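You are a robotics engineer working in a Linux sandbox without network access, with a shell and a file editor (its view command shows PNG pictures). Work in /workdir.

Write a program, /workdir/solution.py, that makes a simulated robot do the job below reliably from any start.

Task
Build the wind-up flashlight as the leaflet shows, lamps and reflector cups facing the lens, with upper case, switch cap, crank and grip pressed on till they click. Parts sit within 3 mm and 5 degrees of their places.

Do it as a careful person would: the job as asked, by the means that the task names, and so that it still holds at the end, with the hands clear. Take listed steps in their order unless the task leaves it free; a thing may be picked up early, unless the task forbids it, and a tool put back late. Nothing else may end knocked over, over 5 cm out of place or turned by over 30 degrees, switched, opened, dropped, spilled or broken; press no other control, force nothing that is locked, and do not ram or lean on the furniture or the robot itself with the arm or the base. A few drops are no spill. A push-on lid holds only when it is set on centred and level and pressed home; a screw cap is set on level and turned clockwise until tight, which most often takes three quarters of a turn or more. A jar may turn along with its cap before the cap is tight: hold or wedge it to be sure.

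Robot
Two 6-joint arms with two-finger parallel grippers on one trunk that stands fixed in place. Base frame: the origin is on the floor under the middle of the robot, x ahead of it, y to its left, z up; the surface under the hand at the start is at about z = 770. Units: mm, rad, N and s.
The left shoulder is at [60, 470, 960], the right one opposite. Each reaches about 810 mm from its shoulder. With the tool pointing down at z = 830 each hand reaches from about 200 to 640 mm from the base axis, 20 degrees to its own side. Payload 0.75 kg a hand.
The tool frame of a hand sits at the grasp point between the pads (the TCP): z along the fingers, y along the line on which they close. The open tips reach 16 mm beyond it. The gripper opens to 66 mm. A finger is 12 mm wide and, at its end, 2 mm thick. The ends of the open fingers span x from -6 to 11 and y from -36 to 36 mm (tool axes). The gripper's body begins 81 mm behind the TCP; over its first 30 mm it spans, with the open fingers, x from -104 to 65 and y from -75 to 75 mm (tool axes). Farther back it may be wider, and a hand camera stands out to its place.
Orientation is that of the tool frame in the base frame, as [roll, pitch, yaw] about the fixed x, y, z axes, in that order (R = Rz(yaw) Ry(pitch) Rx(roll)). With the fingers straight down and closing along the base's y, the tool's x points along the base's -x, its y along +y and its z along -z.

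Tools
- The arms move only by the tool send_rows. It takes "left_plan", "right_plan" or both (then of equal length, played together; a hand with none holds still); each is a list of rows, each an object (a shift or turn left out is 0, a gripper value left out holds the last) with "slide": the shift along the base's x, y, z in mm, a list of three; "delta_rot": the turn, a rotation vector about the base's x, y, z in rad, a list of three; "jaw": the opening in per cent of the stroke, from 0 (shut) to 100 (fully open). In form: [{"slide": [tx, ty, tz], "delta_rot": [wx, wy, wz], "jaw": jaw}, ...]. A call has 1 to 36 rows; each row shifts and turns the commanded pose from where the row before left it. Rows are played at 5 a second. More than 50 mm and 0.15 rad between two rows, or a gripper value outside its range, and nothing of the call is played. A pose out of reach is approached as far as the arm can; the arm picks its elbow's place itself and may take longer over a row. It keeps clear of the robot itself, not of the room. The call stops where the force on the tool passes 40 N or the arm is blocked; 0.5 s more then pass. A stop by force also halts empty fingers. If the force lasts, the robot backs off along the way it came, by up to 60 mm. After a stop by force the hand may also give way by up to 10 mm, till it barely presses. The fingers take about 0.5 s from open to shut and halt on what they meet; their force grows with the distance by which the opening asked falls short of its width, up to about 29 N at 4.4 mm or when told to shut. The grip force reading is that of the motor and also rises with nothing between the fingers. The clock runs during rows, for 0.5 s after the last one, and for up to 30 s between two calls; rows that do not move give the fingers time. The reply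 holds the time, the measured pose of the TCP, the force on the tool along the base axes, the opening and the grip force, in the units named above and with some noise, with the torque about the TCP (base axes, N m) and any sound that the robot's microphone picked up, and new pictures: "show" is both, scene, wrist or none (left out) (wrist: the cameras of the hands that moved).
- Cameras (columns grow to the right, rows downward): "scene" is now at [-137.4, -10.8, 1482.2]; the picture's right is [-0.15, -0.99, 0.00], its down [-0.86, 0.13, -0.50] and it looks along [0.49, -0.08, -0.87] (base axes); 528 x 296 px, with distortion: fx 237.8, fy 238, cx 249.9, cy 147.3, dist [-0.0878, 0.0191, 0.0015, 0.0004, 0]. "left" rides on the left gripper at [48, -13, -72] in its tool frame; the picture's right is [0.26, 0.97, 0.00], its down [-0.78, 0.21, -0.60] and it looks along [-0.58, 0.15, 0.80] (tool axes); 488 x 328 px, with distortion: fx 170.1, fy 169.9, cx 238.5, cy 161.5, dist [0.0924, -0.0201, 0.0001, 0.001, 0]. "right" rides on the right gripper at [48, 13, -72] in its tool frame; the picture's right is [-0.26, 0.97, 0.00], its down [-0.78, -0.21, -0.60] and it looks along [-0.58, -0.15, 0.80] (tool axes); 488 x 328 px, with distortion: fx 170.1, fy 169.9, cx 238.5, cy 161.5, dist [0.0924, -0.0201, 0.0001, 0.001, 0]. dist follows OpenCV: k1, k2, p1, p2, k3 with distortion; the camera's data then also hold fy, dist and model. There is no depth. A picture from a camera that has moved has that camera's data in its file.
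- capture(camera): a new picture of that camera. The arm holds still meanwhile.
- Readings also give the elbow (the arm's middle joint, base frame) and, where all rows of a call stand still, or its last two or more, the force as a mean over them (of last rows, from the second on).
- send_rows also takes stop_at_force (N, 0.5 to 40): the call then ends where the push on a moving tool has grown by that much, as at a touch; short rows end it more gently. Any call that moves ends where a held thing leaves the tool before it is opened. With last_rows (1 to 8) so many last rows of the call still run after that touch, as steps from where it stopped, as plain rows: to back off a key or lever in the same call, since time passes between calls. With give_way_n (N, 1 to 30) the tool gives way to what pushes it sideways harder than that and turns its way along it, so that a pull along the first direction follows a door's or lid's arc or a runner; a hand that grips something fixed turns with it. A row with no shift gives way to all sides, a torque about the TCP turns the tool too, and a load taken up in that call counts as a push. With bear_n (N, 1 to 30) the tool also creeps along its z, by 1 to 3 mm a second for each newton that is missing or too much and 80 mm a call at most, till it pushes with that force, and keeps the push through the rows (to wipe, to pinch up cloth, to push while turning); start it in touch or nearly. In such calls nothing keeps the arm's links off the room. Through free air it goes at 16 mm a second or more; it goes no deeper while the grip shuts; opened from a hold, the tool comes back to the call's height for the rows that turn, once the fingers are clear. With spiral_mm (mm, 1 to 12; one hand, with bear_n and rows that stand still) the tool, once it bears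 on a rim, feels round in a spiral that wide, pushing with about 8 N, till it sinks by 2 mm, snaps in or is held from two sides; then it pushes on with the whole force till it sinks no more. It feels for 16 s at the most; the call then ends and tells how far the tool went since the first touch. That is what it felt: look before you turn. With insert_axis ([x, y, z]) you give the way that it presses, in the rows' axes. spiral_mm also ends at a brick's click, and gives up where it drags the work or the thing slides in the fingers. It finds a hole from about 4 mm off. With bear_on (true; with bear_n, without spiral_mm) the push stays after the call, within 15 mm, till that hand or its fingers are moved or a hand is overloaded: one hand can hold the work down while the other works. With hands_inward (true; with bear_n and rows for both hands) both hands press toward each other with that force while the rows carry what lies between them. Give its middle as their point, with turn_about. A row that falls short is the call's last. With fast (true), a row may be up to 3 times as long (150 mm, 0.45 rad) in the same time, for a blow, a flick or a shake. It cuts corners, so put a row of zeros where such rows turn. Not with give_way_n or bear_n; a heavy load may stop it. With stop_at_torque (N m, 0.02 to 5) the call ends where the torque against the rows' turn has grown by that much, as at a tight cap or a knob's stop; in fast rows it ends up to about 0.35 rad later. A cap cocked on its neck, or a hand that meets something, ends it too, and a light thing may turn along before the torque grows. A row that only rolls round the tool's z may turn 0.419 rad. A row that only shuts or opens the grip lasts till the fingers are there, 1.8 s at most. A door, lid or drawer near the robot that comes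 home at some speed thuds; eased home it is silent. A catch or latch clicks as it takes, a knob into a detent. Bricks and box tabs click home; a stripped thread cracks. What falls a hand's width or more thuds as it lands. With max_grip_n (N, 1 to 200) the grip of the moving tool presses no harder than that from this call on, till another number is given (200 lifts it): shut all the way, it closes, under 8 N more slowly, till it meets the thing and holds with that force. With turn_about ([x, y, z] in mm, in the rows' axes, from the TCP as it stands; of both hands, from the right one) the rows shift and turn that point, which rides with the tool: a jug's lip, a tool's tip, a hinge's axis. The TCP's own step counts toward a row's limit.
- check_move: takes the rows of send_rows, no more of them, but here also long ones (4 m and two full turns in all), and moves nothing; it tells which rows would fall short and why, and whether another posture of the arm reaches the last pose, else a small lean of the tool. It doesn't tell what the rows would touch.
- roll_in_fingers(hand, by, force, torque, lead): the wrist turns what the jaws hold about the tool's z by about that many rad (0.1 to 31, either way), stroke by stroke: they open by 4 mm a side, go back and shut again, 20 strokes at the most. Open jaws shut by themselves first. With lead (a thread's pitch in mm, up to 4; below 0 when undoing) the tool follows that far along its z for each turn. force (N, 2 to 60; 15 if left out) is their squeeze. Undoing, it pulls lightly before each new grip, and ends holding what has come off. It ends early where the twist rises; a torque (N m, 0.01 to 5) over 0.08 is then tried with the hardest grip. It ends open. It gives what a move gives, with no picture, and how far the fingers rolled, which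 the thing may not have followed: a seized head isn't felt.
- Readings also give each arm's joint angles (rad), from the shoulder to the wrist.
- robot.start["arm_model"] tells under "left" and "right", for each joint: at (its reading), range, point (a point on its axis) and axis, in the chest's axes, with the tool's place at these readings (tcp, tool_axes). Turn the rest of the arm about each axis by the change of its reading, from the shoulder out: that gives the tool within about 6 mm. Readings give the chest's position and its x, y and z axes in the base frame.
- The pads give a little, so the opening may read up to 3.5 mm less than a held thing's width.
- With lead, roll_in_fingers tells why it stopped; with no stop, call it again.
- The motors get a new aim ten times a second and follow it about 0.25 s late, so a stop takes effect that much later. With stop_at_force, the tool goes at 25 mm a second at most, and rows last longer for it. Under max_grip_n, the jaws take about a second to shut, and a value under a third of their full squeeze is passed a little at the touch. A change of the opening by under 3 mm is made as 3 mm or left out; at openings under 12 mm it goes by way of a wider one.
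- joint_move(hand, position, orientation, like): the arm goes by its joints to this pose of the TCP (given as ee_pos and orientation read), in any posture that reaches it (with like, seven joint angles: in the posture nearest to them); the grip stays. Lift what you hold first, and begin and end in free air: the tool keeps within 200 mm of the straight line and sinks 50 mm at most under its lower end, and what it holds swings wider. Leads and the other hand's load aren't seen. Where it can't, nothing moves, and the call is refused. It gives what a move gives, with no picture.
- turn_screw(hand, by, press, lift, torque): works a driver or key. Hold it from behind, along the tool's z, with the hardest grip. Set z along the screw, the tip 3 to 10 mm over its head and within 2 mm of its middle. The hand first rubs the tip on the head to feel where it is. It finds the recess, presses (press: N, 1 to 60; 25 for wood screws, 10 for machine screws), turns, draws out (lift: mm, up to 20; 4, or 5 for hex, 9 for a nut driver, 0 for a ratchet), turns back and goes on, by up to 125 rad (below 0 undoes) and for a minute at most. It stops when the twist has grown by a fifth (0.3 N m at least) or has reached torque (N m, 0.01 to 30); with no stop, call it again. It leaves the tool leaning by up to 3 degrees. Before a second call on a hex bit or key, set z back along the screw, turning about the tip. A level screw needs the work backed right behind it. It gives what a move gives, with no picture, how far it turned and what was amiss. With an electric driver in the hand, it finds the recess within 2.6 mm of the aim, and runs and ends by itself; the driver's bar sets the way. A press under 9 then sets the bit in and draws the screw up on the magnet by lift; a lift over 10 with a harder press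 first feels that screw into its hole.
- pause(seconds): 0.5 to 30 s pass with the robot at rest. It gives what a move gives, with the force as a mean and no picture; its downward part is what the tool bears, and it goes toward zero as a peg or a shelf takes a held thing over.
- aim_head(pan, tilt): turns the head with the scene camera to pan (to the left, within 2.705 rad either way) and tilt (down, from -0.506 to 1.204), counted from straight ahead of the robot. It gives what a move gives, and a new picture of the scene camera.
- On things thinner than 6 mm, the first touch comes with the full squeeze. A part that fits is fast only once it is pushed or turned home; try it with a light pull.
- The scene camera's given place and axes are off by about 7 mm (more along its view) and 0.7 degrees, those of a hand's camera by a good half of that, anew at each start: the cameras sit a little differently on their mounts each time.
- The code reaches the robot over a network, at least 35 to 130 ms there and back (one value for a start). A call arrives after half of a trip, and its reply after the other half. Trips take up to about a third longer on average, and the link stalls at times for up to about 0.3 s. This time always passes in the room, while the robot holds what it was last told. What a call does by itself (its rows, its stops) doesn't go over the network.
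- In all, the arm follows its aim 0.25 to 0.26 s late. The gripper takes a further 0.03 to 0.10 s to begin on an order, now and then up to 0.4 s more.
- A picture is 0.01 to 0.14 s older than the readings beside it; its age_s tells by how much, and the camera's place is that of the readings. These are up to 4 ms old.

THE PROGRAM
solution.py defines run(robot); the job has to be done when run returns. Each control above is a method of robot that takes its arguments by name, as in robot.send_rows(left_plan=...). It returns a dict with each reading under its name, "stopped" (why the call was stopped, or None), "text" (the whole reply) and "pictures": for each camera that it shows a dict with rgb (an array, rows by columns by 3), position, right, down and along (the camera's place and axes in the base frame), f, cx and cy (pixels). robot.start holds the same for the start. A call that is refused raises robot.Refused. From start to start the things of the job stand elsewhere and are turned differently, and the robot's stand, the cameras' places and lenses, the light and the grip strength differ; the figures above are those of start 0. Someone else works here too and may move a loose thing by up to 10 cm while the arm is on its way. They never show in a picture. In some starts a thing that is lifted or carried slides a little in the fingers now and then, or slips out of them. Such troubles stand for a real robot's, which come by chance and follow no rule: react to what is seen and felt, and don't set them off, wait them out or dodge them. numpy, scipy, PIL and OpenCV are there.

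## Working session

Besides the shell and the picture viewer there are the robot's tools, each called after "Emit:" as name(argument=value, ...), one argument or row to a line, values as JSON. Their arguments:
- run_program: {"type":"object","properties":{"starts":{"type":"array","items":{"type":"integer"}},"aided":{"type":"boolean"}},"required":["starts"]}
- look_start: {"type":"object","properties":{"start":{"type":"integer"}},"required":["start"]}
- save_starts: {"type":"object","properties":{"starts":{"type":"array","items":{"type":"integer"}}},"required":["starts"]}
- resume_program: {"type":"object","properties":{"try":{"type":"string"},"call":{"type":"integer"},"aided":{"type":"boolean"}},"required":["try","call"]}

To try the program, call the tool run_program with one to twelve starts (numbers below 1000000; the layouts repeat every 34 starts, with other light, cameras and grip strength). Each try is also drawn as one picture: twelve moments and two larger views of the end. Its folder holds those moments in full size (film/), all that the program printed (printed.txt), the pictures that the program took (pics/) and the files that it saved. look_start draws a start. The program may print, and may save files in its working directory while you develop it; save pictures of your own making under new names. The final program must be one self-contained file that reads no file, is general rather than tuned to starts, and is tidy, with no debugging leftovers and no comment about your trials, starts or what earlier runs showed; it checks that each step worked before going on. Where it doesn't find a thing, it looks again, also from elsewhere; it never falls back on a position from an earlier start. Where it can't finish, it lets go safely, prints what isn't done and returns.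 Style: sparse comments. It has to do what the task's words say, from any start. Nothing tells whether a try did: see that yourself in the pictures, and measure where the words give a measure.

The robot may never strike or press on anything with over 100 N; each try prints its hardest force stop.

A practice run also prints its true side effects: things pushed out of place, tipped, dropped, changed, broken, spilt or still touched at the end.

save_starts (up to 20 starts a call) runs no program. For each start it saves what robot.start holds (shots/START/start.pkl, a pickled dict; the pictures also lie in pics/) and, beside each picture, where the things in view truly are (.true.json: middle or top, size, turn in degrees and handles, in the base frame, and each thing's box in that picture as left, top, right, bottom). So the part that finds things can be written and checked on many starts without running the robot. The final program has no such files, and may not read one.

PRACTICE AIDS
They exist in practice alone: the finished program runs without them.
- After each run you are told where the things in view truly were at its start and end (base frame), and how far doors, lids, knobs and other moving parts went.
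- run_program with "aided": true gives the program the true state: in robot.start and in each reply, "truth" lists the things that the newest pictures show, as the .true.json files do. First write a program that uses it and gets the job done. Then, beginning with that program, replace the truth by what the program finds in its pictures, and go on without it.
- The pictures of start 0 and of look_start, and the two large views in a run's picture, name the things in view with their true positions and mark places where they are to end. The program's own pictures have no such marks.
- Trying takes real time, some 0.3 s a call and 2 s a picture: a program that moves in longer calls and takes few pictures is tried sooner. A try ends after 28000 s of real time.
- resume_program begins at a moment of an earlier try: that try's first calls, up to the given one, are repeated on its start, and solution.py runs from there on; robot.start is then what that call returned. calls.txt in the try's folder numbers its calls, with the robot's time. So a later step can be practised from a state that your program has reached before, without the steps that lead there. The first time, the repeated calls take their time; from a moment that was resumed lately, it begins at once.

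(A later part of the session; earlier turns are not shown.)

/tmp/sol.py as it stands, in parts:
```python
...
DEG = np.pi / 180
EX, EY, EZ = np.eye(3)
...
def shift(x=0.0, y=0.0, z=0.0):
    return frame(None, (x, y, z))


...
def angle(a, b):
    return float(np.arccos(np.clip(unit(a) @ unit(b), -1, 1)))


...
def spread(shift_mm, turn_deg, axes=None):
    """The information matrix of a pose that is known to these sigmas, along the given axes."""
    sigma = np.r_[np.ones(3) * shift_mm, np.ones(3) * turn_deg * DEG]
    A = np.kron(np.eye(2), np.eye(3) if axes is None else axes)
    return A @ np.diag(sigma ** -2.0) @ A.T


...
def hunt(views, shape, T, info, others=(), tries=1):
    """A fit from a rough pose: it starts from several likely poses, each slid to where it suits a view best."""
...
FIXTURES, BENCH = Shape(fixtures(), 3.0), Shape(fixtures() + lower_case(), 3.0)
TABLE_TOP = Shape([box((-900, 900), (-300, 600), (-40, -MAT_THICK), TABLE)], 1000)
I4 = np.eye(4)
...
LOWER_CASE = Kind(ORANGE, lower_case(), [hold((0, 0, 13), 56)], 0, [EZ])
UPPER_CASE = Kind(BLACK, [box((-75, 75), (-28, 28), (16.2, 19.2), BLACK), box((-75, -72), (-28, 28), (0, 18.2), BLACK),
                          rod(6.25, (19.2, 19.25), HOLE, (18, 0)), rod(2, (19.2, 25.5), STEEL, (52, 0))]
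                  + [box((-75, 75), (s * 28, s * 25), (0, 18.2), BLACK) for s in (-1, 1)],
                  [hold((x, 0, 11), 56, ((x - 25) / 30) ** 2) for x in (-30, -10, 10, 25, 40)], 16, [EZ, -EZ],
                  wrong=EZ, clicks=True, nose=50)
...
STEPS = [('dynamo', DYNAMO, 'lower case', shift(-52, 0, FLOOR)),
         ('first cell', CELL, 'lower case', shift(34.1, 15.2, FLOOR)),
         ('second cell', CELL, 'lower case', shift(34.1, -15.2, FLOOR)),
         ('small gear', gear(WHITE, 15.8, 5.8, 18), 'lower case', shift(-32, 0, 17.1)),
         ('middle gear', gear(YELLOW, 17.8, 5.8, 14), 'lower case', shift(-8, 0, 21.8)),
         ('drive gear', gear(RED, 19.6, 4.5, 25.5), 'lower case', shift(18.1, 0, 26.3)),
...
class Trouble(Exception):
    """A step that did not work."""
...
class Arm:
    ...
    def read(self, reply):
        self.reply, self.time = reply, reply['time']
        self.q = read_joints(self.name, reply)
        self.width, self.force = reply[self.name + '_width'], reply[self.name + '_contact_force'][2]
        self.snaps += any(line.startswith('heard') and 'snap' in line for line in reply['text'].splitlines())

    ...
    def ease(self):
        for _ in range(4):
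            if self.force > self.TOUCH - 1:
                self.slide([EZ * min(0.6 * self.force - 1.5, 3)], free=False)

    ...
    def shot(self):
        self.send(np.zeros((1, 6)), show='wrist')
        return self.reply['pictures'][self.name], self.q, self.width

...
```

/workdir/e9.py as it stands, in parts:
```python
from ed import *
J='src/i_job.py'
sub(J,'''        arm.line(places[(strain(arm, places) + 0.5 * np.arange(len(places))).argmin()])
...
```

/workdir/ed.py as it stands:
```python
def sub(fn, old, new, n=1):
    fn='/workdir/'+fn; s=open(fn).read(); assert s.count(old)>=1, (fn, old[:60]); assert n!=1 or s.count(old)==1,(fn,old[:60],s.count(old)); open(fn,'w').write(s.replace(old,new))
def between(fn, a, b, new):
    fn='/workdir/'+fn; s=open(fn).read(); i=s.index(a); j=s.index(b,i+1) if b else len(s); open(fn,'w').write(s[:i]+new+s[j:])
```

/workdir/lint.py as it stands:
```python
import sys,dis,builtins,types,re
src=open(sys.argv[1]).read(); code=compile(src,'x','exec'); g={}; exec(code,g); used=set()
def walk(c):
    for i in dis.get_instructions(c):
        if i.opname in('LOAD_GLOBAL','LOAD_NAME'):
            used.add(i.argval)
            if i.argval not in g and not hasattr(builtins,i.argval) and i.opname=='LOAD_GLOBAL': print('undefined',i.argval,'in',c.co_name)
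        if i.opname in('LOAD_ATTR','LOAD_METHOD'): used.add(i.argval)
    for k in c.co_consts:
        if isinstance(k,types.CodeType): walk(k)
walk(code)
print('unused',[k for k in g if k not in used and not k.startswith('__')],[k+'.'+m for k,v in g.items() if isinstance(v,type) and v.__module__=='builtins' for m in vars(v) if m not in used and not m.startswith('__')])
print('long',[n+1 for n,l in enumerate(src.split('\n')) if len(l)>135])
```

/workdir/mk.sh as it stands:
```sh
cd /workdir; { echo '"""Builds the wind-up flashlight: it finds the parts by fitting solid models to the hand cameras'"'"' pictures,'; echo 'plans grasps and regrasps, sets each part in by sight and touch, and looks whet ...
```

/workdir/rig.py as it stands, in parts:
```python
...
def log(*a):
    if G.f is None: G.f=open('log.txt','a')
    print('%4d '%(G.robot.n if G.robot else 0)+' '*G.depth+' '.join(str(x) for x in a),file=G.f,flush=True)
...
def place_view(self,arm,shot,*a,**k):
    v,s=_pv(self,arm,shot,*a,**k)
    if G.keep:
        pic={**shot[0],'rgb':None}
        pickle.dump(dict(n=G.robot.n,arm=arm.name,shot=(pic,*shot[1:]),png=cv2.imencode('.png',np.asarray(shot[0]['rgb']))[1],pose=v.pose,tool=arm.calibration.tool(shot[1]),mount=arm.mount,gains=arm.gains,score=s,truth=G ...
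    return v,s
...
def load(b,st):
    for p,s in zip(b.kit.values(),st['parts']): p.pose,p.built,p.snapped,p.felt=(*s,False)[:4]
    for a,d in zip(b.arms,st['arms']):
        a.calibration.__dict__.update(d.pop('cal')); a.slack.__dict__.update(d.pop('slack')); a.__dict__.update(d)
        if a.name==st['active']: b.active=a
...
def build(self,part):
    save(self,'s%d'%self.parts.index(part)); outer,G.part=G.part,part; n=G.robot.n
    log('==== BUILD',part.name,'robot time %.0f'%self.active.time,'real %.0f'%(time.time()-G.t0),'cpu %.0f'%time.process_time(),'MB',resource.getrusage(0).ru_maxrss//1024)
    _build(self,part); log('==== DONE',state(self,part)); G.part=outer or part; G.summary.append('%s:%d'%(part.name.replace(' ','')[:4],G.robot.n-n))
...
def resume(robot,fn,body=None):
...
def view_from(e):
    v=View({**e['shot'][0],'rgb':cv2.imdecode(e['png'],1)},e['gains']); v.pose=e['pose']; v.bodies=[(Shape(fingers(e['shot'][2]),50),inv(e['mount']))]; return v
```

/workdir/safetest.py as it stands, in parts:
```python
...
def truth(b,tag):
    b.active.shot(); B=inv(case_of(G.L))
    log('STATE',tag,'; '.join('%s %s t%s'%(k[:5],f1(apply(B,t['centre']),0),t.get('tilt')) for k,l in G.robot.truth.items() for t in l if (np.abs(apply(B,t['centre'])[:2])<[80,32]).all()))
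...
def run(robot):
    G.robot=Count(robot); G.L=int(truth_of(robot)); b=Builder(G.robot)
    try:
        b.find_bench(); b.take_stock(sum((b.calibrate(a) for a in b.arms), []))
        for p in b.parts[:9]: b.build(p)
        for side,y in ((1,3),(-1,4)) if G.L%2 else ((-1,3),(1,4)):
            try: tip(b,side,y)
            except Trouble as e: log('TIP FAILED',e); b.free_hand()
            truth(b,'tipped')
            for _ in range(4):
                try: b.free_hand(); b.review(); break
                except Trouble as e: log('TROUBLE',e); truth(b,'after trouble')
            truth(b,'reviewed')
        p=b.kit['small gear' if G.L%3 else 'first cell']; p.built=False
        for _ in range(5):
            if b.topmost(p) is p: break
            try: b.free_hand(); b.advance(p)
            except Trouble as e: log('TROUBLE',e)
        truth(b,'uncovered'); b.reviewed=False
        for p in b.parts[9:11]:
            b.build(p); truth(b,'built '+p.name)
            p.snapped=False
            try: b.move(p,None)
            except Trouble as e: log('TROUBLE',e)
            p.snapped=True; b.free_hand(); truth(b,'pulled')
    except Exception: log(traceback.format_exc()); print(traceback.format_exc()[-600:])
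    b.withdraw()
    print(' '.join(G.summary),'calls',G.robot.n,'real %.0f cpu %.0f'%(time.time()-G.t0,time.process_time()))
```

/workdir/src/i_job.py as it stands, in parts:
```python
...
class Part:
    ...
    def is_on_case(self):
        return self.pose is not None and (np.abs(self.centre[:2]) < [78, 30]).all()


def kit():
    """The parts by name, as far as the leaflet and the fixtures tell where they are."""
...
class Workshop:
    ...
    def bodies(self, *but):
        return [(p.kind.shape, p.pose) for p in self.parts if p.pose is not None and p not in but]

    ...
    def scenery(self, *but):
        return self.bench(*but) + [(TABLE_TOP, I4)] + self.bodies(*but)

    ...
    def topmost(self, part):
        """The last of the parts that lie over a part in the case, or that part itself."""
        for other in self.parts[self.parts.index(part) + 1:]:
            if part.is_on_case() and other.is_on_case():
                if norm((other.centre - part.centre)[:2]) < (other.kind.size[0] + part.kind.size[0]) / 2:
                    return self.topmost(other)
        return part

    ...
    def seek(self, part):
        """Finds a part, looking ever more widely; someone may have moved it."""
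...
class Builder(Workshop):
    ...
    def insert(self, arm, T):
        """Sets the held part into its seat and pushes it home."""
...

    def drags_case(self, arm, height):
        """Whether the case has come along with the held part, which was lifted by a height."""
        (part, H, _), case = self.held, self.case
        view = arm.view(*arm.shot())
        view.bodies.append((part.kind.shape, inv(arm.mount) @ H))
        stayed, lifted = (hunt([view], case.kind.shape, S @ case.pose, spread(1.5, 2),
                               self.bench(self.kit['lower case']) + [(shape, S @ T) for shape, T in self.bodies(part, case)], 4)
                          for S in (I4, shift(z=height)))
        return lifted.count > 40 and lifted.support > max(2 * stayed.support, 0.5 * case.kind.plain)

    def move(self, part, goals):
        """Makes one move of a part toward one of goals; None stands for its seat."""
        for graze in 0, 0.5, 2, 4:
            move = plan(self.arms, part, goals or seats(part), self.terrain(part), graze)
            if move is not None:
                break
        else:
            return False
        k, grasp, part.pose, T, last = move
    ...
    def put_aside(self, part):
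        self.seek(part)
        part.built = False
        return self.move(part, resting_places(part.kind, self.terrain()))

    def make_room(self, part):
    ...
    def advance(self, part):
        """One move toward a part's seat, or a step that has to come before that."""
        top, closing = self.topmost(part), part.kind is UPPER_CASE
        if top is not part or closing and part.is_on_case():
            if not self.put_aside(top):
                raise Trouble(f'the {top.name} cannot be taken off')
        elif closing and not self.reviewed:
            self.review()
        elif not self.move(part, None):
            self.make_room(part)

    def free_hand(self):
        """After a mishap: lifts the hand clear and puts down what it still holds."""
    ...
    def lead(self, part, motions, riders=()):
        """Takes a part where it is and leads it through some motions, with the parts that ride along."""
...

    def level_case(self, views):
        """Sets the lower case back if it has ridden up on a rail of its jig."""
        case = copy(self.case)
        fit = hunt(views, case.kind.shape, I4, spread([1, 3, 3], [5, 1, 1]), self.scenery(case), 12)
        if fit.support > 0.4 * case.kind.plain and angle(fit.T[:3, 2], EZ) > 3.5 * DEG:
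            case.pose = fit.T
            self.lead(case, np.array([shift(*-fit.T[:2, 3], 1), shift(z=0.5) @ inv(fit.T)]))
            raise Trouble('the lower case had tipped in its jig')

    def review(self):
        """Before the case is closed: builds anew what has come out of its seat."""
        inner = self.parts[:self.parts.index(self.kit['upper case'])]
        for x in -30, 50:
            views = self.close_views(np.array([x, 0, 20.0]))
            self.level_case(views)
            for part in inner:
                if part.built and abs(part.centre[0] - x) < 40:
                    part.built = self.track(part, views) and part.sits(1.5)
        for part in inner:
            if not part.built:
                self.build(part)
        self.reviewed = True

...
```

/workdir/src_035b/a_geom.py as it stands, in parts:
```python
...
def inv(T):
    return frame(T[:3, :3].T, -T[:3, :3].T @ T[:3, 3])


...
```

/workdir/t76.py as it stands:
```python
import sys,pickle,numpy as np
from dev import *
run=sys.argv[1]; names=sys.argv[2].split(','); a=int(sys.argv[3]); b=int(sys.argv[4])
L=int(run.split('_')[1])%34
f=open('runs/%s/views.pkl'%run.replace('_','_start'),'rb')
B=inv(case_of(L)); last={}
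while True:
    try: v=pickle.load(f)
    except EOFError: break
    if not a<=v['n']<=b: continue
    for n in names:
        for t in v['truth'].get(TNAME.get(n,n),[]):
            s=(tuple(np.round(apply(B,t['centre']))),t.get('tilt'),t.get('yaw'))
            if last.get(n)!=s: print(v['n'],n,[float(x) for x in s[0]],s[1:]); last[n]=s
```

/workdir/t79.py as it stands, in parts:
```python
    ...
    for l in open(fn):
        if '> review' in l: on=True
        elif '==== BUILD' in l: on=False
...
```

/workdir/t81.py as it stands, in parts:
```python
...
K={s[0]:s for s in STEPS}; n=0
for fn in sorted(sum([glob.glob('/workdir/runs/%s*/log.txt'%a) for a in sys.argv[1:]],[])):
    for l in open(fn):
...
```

```bash
cd /workdir; cat > e10.py <<'EOF'
from ed import *
J='src/i_job.py'
between(J,'    def level_case(self, views):','    def review(self):','''    def level_case(self):
        """Sets the lower case back if the last views show that it has ridden up on a rail of its jig."""
        case = copy(self.kit['lower case'])
        fit = hunt(self.views, case.kind.shape, I4, spread([1.5, 3, 3], [5, 1.5, 1]), self.scenery(case), 16)
        if fit.support > 0.6 * case.kind.plain and (fit.T[2, 3] > 2.2 or angle(fit.T[:3, 2], EZ) > 4 * DEG):
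            case.pose, downhill = fit.T, 1.3 * np.clip(fit.T[:2, 2] / 0.02, -1, 1)
            self.lead(case, np.array([shift(*downhill - fit.T[:2, 3], 1), shift(*downhill, 0.5) @ inv(fit.T)]))
            raise Trouble('the lower case had tipped in its jig')

''')
sub(J,"            self.level_case(views)\n","            self.level_case()\n")
sub(J,'''        top, closing = self.topmost(part), part.kind is UPPER_CASE
''','''        top, closing = self.topmost(part), part.kind is UPPER_CASE
        if part.is_on_case() and not part.kind.clicks:
            self.level_case()
''')
between(J,'    def drags_case(self, arm, height):','    def move(self, part, goals):','''    def drags_case(self, arm, height):
        """Whether the case has come along with the held part, which was lifted by a height."""
        (part, H, _), case = self.held, self.case
        view = arm.view(*arm.shot())
        view.bodies.append((part.kind.shape, inv(arm.mount) @ H))

        def fit_at(S, degrees):
            others = [(FIXTURES, I4)] + [(shape, S @ T) for shape, T in self.bodies(part, case)]
            return hunt([view], case.kind.shape, S @ case.pose, spread(0.8, degrees), others, 4)

        stayed, lifted = fit_at(I4, 0.5), fit_at(shift(z=height), 2)
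        return lifted.count > 40 and lifted.support > max(1.3 * stayed.support, 0.5 * case.kind.plain)

''')
sub(J,'''        self.seek(part)
        part.built = False
        return''','''        part.built = False
        self.seek(part)
        return''')
sub('safetest.py','''            p.snapped=False
            try: b.move(p,None)
            except Trouble as e: log('TROUBLE',e)
            p.snapped=True; b.free_hand(); truth(b,'pulled')''','''            if p.kind is UPPER_CASE: continue
            p.snapped=p.built=False
            try: b.move(p,None)
            except Trouble as e: log('TROUBLE',e)
            p.snapped=p.built=True; b.free_hand(); truth(b,'pulled')''')
sub('safetest.py',"for _ in range(4):\n                try: b.free_hand(); b.review()","for _ in range(7):\n                try: b.free_hand(); b.review()")
sub('safetest.py',"print(traceback.format_exc()[-600:])","print(traceback.format_exc()[-150:])")
EOF
python e10.py; sh mk.sh /tmp/sol.py; cat > res176.py <<'EOF'
import sys; sys.path.insert(0,'/workdir'); import rig
def run(robot): rig.resume(robot,'/workdir/runs/047_start176/s3.pkl')
EOF
python - <<'EOF'
import pickle,sys
sys.path.insert(0,'/workdir')
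import rig
st=pickle.load(open('/workdir/runs/047_start176/s3.pkl','rb')); print(st['calls'],[p[1] for p in st['parts']])
EOF
cp res176.py solution.py
```

```text
unused ['run'] []
long []
622 [False, np.True_, np.True_, np.True_, False, np.True_, np.True_, np.True_, np.True_, np.True_, False, False, False, False]
```

Emit:
resume_program(
  try="047_start176",
  call=622,
  aided=true,
)

```text
start 176: the program ran to its end; ended at 2274 s after 596 calls; force stops 0; side effects: none; picture: runs/051_start176/film.png
truly, at the start (base frame, mm): dynamo middle [346.0, 172.0, 791.0], turned -82.0 degrees; storage cell middle [519.0, 170.0, 789.0], turned 142.0 degrees; storage cell middle [486.0, 233.0, 780.0], turned -155.0 degrees; small gear middle [418.0, 110.0, 788.0], turned -35.0 degrees; middle gear middle [531.0, 73.0, 782.0], turned -19.0 degrees; drive gear middle [350.0, 103.0, 792.0], turned -99.0 degrees; lamp board middle [470.0, -215.0, 794.0], turned -90.0 degrees; triple reflector middle [423.0, -373.0, 791.0], turned -31.0 degrees; front lens middle [470.0, -275.0, 794.0], turned -90.0 degrees; upper case middle [360.0, -80.0, 792.0], turned -90.0 degrees; switch cap middle [358.0, -347.0, 783.0], turned -100.0 degrees; winding crank middle [334.0, -281.0, 786.0], turned 146.0 degrees; crank grip middle [482.0, -189.0, 786.0], turned -76.0 degrees; assembly board middle [410.0, -80.0, 779.0], turned -90.0 degrees; lower case middle [470.0, -80.0, 796.0], turned -90.0 degrees; dead battery middle [348.0, 330.0, 798.0], turned 147.0 degrees
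truly, at the end (base frame, mm): dynamo middle [469.0, -27.0, 804.0], turned 33.0 degrees; storage cell middle [484.0, -114.0, 801.0], turned 57.0 degrees; storage cell middle [454.0, -113.0, 797.0], turned 126.0 degrees; small gear middle [478.0, -46.0, 815.0], turned 52.0 degrees; middle gear middle [411.0, -246.0, 786.0], turned -102.0 degrees; drive gear middle [411.0, -319.0, 792.0], turned -167.0 degrees; lamp board middle [469.0, -130.0, 803.0], turned -90.0 degrees; triple reflector middle [468.0, -140.0, 802.0], turned -90.0 degrees; front lens middle [468.0, -150.0, 802.0], turned -90.0 degrees; upper case middle [360.0, -80.0, 792.0], turned -90.0 degrees; switch cap middle [358.0, -347.0, 783.0], turned -100.0 degrees; winding crank middle [335.0, -281.0, 786.0], turned 146.0 degrees; crank grip middle [482.0, -189.0, 786.0], turned -76.0 degrees; new white battery middle [312.0, 420.0, 798.0], turned 147.0 degrees; dead battery middle [348.0, 420.0, 798.0], turned 147.0 degrees; new white battery middle [312.0, 375.0, 798.0], turned 147.0 degrees
small gear: the small gear is stuck in the case
small gear: the small gear is stuck in the case
small gear: the small gear is stuck in the case
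small gear: the lower case had tipped in its jig
small gear: the lower case had tipped in its jig
small gear: the lower case had tipped in its jig
small gear: the small gear is stuck in the case
small gear: the small gear is stuck in the case
small gear: the lower case had tipped in its jig
small gear: the small gear is stuck in the case
small gear: the lower case had tipped in its jig
small gear: the small gear is stuck in the case
small gear: the small gear is stuck in the case
small gear: the lower case had tipped in its jig
Traceback (most recent call last):
  File "/workdir/rig.py", line 154, in resume
    b.build(p)
    ~~~~~~~^^^
  File "/workdir/rig.py", line 126, in build
    _build(self,part); log('==== DONE',state(self,part)); G.part=outer or part; G.summary.append('%s:%d'%(part.name.replace(' ','')[:4],G.robot.n-n))
    ~~~~~~^^^^^^^^^^^
  File "/workdir/src/i_job.py", line 676, in build
    raise Missing(f'the {part.name} does not go into its place')
dev.Missing: the small gear does not go into its place

 calls 1218 real 1782 cpu 77
```

```bash
cd /workdir; cp final_045.py solution.py; grep -E "> grasp|PRINT|~ level_case|< drags_case|> lead" runs/051_start176/log.txt | cut -c1-150 | head -60; python t76.py 051_176 "small gear,lower case" 0 2000 | head -50
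```

```text
 629    ~ level_case lower case sup 0.33/0.15 n1194 d -0.5,-0.0,0.5,0.2,-0.5,0.3 at -0.5,-0.0,17.1 t0.6 
 643   > grasp right drive gear@17.5,0.1,39.7 t1 T(-1.3,0.0,25.9 l8) 9.00 0.00
 664   < drags_case False 
 693    ~ level_case lower case sup 0.32/0.15 n1333 d -0.0,-0.0,0.2,0.2,-0.1,0.3 at -0.0,-0.0,16.7 t0.2 
 707   > grasp right middle gear@-8.4,-0.3,29.0 t1 T(-2.9,0.0,22.2 l15) 11.60 0.00
 724   < drags_case False 
 746    ~ level_case lower case sup 0.32/0.15 n1614 d -0.4,-0.0,0.0,0.7,-0.0,0.3 at -0.4,-0.0,16.6 t0.7 
 746  > grasp right small gear@-34.1,7.9,26.7 t3 T(4.6,0.0,25.2 l23) 11.60 0.00
 761  < drags_case True 
 768 PRINT small gear: the small gear is stuck in the case
 783    ~ level_case lower case sup 0.31/0.15 n1561 d -0.1,-0.2,0.1,0.6,0.1,0.1 at -0.1,-0.2,16.6 t0.6 
 783  > grasp right small gear@-34.0,8.4,26.6 t3 T(-4.6,0.0,25.2 l23) 11.60 0.00
 797  < drags_case True 
 804 PRINT small gear: the small gear is stuck in the case
 817    ~ level_case lower case sup 0.32/0.15 n1491 d -0.5,-0.4,0.4,0.6,-0.1,-0.0 at -0.5,-0.4,16.9 t0.6 
 817  > grasp right small gear@-34.6,9.1,26.4 t4 T(-5.4,0.0,24.8 l23) 11.60 0.00
 834  < drags_case True 
 841 PRINT small gear: the small gear is stuck in the case
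 856    ~ level_case lower case sup 0.31/0.15 n1790 d -0.9,2.2,7.2,0.4,0.0,3.3 at -0.9,2.2,23.7 t0.4 
 856  > lead lower case@-0.9,2.2,23.7 t0 .
 856   > grasp right lower case@-0.9,2.2,23.7 t0 T(2.9,0.0,25.7 l15) .
 881 PRINT small gear: the lower case had tipped in its jig
 888    ~ level_case lower case sup 0.33/0.15 n1521 d -0.6,0.1,7.5,-0.4,-0.3,1.1 at -0.6,0.1,24.0 t0.5 
 888  > lead lower case@-0.6,0.1,24.0 t1 .
 888   > grasp right lower case@-0.6,0.1,24.0 t1 T(3.8,0.0,25.4 l15) .
 914 PRINT small gear: the lower case had tipped in its jig
 921    ~ level_case lower case sup 0.29/0.15 n1745 d -1.9,0.7,7.4,7.3,2.6,-1.0 at -1.9,0.7,23.9 t7.7 
 921  > lead lower case@-1.9,0.7,23.9 t8 .
 921   > grasp right lower case@-1.9,0.7,23.9 t8 T(1.3,0.0,25.9 l8) .
 942 PRINT small gear: the lower case had tipped in its jig
 949    ~ level_case lower case sup 0.29/0.15 n1369 d 0.4,-0.5,0.8,0.1,-0.1,-0.1 at 0.4,-0.5,17.4 t0.1 
 949  > grasp left small gear@-34.1,9.5,27.4 t0 T(7.6,0.0,23.6 l38) 11.60 0.00
 964  < drags_case True 
 970 PRINT small gear: the small gear is stuck in the case
 982    ~ level_case lower case sup 0.34/0.15 n1551 d -0.7,-0.5,0.3,0.7,-0.2,0.0 at -0.7,-0.5,16.8 t0.7 
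 982  > grasp right small gear@-35.1,9.6,27.0 t1 T(-5.4,0.0,13.4 l23) 31.60 0.00
1001  < drags_case True 
1007 PRINT small gear: the small gear is stuck in the case
1020    ~ level_case lower case sup 0.31/0.15 n1674 d -1.1,0.6,3.6,0.5,2.5,-0.0 at -1.1,0.6,20.2 t2.6 
1020  > lead lower case@-1.1,0.6,20.2 t3 .
1020   > grasp right lower case@-1.1,0.6,20.2 t3 T(2.1,0.0,25.8 l8) .
1042 PRINT small gear: the lower case had tipped in its jig
1049    ~ level_case lower case sup 0.38/0.15 n1278 d 0.2,-0.6,0.9,0.2,-0.1,-0.0 at 0.2,-0.6,17.4 t0.3 
1049  > grasp right small gear@-34.3,9.9,27.6 t1 T(-2.9,0.0,25.7 l15) 11.60 0.00
1066  < drags_case True 
1073 PRINT small gear: the small gear is stuck in the case
1087    ~ level_case lower case sup 0.29/0.15 n1821 d -0.4,-0.1,3.9,7.4,-0.1,-0.5 at -0.4,-0.1,20.5 t7.4 
1087  > lead lower case@-0.4,-0.1,20.5 t7 .
1087   > grasp right lower case@-0.4,-0.1,20.5 t7 T(4.6,0.0,25.2 l23) .
1109 PRINT small gear: the lower case had tipped in its jig
1116    ~ level_case lower case sup 0.33/0.15 n1245 d 0.1,-0.5,0.8,0.2,-0.2,-0.1 at 0.1,-0.5,17.3 t0.3 
1116  > grasp left small gear@-34.4,9.9,27.1 t3 T(-7.6,0.0,23.6 l38) 11.60 0.00
1131  < drags_case True 
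1139 PRINT small gear: the small gear is stuck in the case
1151    ~ level_case lower case sup 0.35/0.15 n1563 d -0.6,-0.5,0.3,0.7,-0.1,-0.1 at -0.6,-0.5,16.8 t0.7 
1151  > grasp right small gear@-35.1,10.1,26.4 t4 T(5.4,0.0,24.8 l23) 11.60 0.00
1168  < drags_case True 
1177 PRINT small gear: the small gear is stuck in the case
1192    ~ level_case lower case sup 0.32/0.15 n1659 d 2.6,5.4,7.6,0.2,-0.2,3.0 at 2.6,5.4,24.1 t0.3 
1192  > lead lower case@2.6,5.4,24.1 t0 .
624 small gear [-34.0, 7.0, 26.0] (3, 52.0)
624 lower case [0.0, 0.0, 17.0] (0, -90.0)
666 small gear [-34.0, 8.0, 26.0] (3, 53.0)
688 small gear [-34.0, 8.0, 26.0] (3, 52.0)
726 small gear [-34.0, 8.0, 26.0] (3, 53.0)
778 small gear [-34.0, 9.0, 26.0] (3, 52.0)
812 small gear [-35.0, 9.0, 26.0] (6, 52.0)
812 lower case [-1.0, -1.0, 17.0] (0, -90.0)
851 small gear [-36.0, 10.0, 33.0] (3, 56.0)
851 lower case [-1.0, 2.0, 24.0] (0, -87.0)
883 small gear [-35.0, 10.0, 33.0] (3, 53.0)
883 lower case [0.0, 0.0, 24.0] (0, -89.0)
916 small gear [-36.0, 11.0, 36.0] (6, 51.0)
916 lower case [-2.0, 1.0, 24.0] (8, -91.0)
944 small gear [-34.0, 10.0, 27.0] (0, 52.0)
944 lower case [1.0, -1.0, 17.0] (0, -90.0)
978 small gear [-35.0, 10.0, 27.0] (1, 52.0)
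978 lower case [0.0, 0.0, 17.0] (0, -90.0)
1015 small gear [-35.0, 11.0, 31.0] (3, 52.0)
1015 lower case [-1.0, 1.0, 21.0] (3, -90.0)
1044 small gear [-34.0, 10.0, 26.0] (2, 52.0)
1044 lower case [1.0, -1.0, 17.0] (0, -90.0)
1082 small gear [-35.0, 10.0, 30.0] (2, 52.0)
1082 lower case [0.0, 0.0, 21.0] (7, -90.0)
1111 small gear [-34.0, 10.0, 26.0] (7, 52.0)
1111 lower case [1.0, -1.0, 17.0] (0, -90.0)
1147 small gear [-35.0, 10.0, 26.0] (6, 52.0)
1147 lower case [0.0, -1.0, 17.0] (0, -90.0)
1187 small gear [-32.0, 14.0, 33.0] (1, 55.0)
1187 lower case [3.0, 6.0, 24.0] (0, -87.0)
```

```bash
cd /workdir; cat > t83.py <<'EOF'
import re,sys,glob,pickle,numpy as np,rig
from dev import *
res=[]
for fn in sorted(sum([glob.glob('/workdir/runs/%s*/log.txt'%a) for a in sys.argv[1:]],[])):
    L=open(fn).read().split('\n'); i=[k for k,l in enumerate(L) if '> review' in l]
    if not i: continue
    a=int(L[i[0]].split()[0]); b=int([l for l in L[i[0]:] if '==== BUILD' in l][0].split()[0])
    f=open(fn.replace('log.txt','views.pkl'),'rb'); E=[]
    while True:
        try: e=pickle.load(f)
        except EOFError: break
        if a<e['n']<=b: E.append(e)
        if e['n']>b: break
    for es in E[:3],E[-3:]:
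        views=[rig.view_from(e) for e in es]
        others=[(FIXTURES,I4),(TABLE_TOP,I4)]+[(s[1].shape,p[0]) for s,p in zip(STEPS,es[0]['parts'][1:]) if p[0] is not None]
        fit=rig._hunt(views,LOWER_CASE.shape,I4,spread([1.5,3,3],[5,1.5,1]),others,16)
        res.append((fit.support,fit.T[2,3],angle(fit.T[:3,2],EZ)/DEG))
r=np.array(res); print(len(r)); print(np.sort(r,0)[[0,1,2,-3,-2,-1]])
EOF
python t83.py 044 046 047; sed -n '/    def drags_case/,/    def free_hand/p' src/i_job.py
```

```text
62
[[ 0.21 -1.13  0.09]
 [ 0.25 -0.6   0.13]
 [ 0.26 -0.51  0.14]
 [ 0.4   0.9   1.04]
 [ 0.41  0.97  1
    def drags_case(self, arm, height):
        """Whether the case has come along with the held part, which was lifted by a height."""
        (part, H, _), case = self.held, self.case
        view = arm.view(*arm.shot())
        view.bodies.append((part.kind.shape, inv(arm.mount) @ H))

        def fit_at(S, degrees):
            others = [(FIXTURES, I4)] + [(shape, S @ T) for shape, T in self.bodies(part, case)]
            return hunt([view], case.kind.shape, S @ case.pose, spread(0.8, degrees), others, 4)

        stayed, lifted = fit_at(I4, 0.5), fit_at(shift(z=height), 2)
        return lifted.count > 40 and lifted.support > max(1.3 * stayed.support, 0.5 * case.kind.plain)

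    def move(self, part, goals):
        """Makes one move of a part toward one of goals; None stands for its seat."""
        for graze in 0, 0.5, 2, 4:
            move = plan(self.arms, part, goals or seats(part), self.terrain(part), graze)
            if move is not None:
                break
        else:
            return False
        k, grasp, part.pose, T, last = move
        arm, width, to_seat = self.arms[k], part.kind.widths[grasp], last and not goals
        if not to_seat and len(self.strays) < 4 and not self.is_free(part.kind, T):
            return True
        part.dislike[k, grasp] += 1.0
        part.dislike[k, part.kind.widths == width] += 0.7
        self.grasp(arm, part, part.kind.grasps[grasp], width, graze)
        start, part.felt = apply(arm.pose, PAD), False
        arm.rise(max(part.kind.entry + 5, 12) if part.is_on_case() else 12)
        if not self.holds(arm):
            if arm.width > 0.7:
                arm.lower(PAD, start, 2)
            raise Trouble(f'the {part.name} has slipped')
        if part.is_on_case() and self.drags_case(arm, apply(arm.pose, PAD)[2] - start[2]):
            part.dislike[:, part.kind.widths == width] += 2
            arm.lower(PAD, start, 0)
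            raise Trouble(f'the {part.name} is stuck in the case')
        part.pose = None
        if to_seat:
            self.insert(arm, T)
        else:
            self.put_down(arm, T)
        return True

    def put_aside(self, part):
        part.built = False
        self.seek(part)
        return self.move(part, resting_places(part.kind, self.terrain()))

    def make_room(self, part):
        """Takes away the loose part that lies nearest to one that cannot be reached."""
        self.strays = []
        near = [p for p in self.parts if not p.built and p is not part and p.pose is not None
                and norm(p.centre - part.centre) < p.kind.radius + part.kind.radius + 45]
        if not any(map(self.put_aside, sorted(near, key=lambda p: norm(p.centre - part.centre) - p.kind.radius)[:2])):
            raise Trouble(f'the {part.name} cannot be grasped')

    def advance(self, part):
        """One move toward a part's seat, or a step that has to come before that."""
        top, closing = self.topmost(part), part.kind is UPPER_CASE
        if part.is_on_case() and not part.kind.clicks:
            self.level_case()
        if top is not part or closing and part.is_on_case():
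            if not self.put_aside(top):
                raise Trouble(f'the {top.name} cannot be taken off')
        elif closing and not self.reviewed:
            self.review()
        elif not self.move(part, None):
            self.make_room(part)

    def free_hand(self):
```

```bash
cd /workdir && sh mk.sh && wc -l solution.py && python -m pyflakes solution.py; python -c "import ast;ast.parse(open('solution.py').read())" && cmp solution.py final_045.py
```

```text
unused ['run'] []
long []
2346 solution.py
solution.py final_045.py differ: byte 33339, line 658
python3.13: No module named pyflakes
```

```bash
cd /workdir && cp solution.py final_052.py && cp -r src src_052
```

```text
(no output)
```

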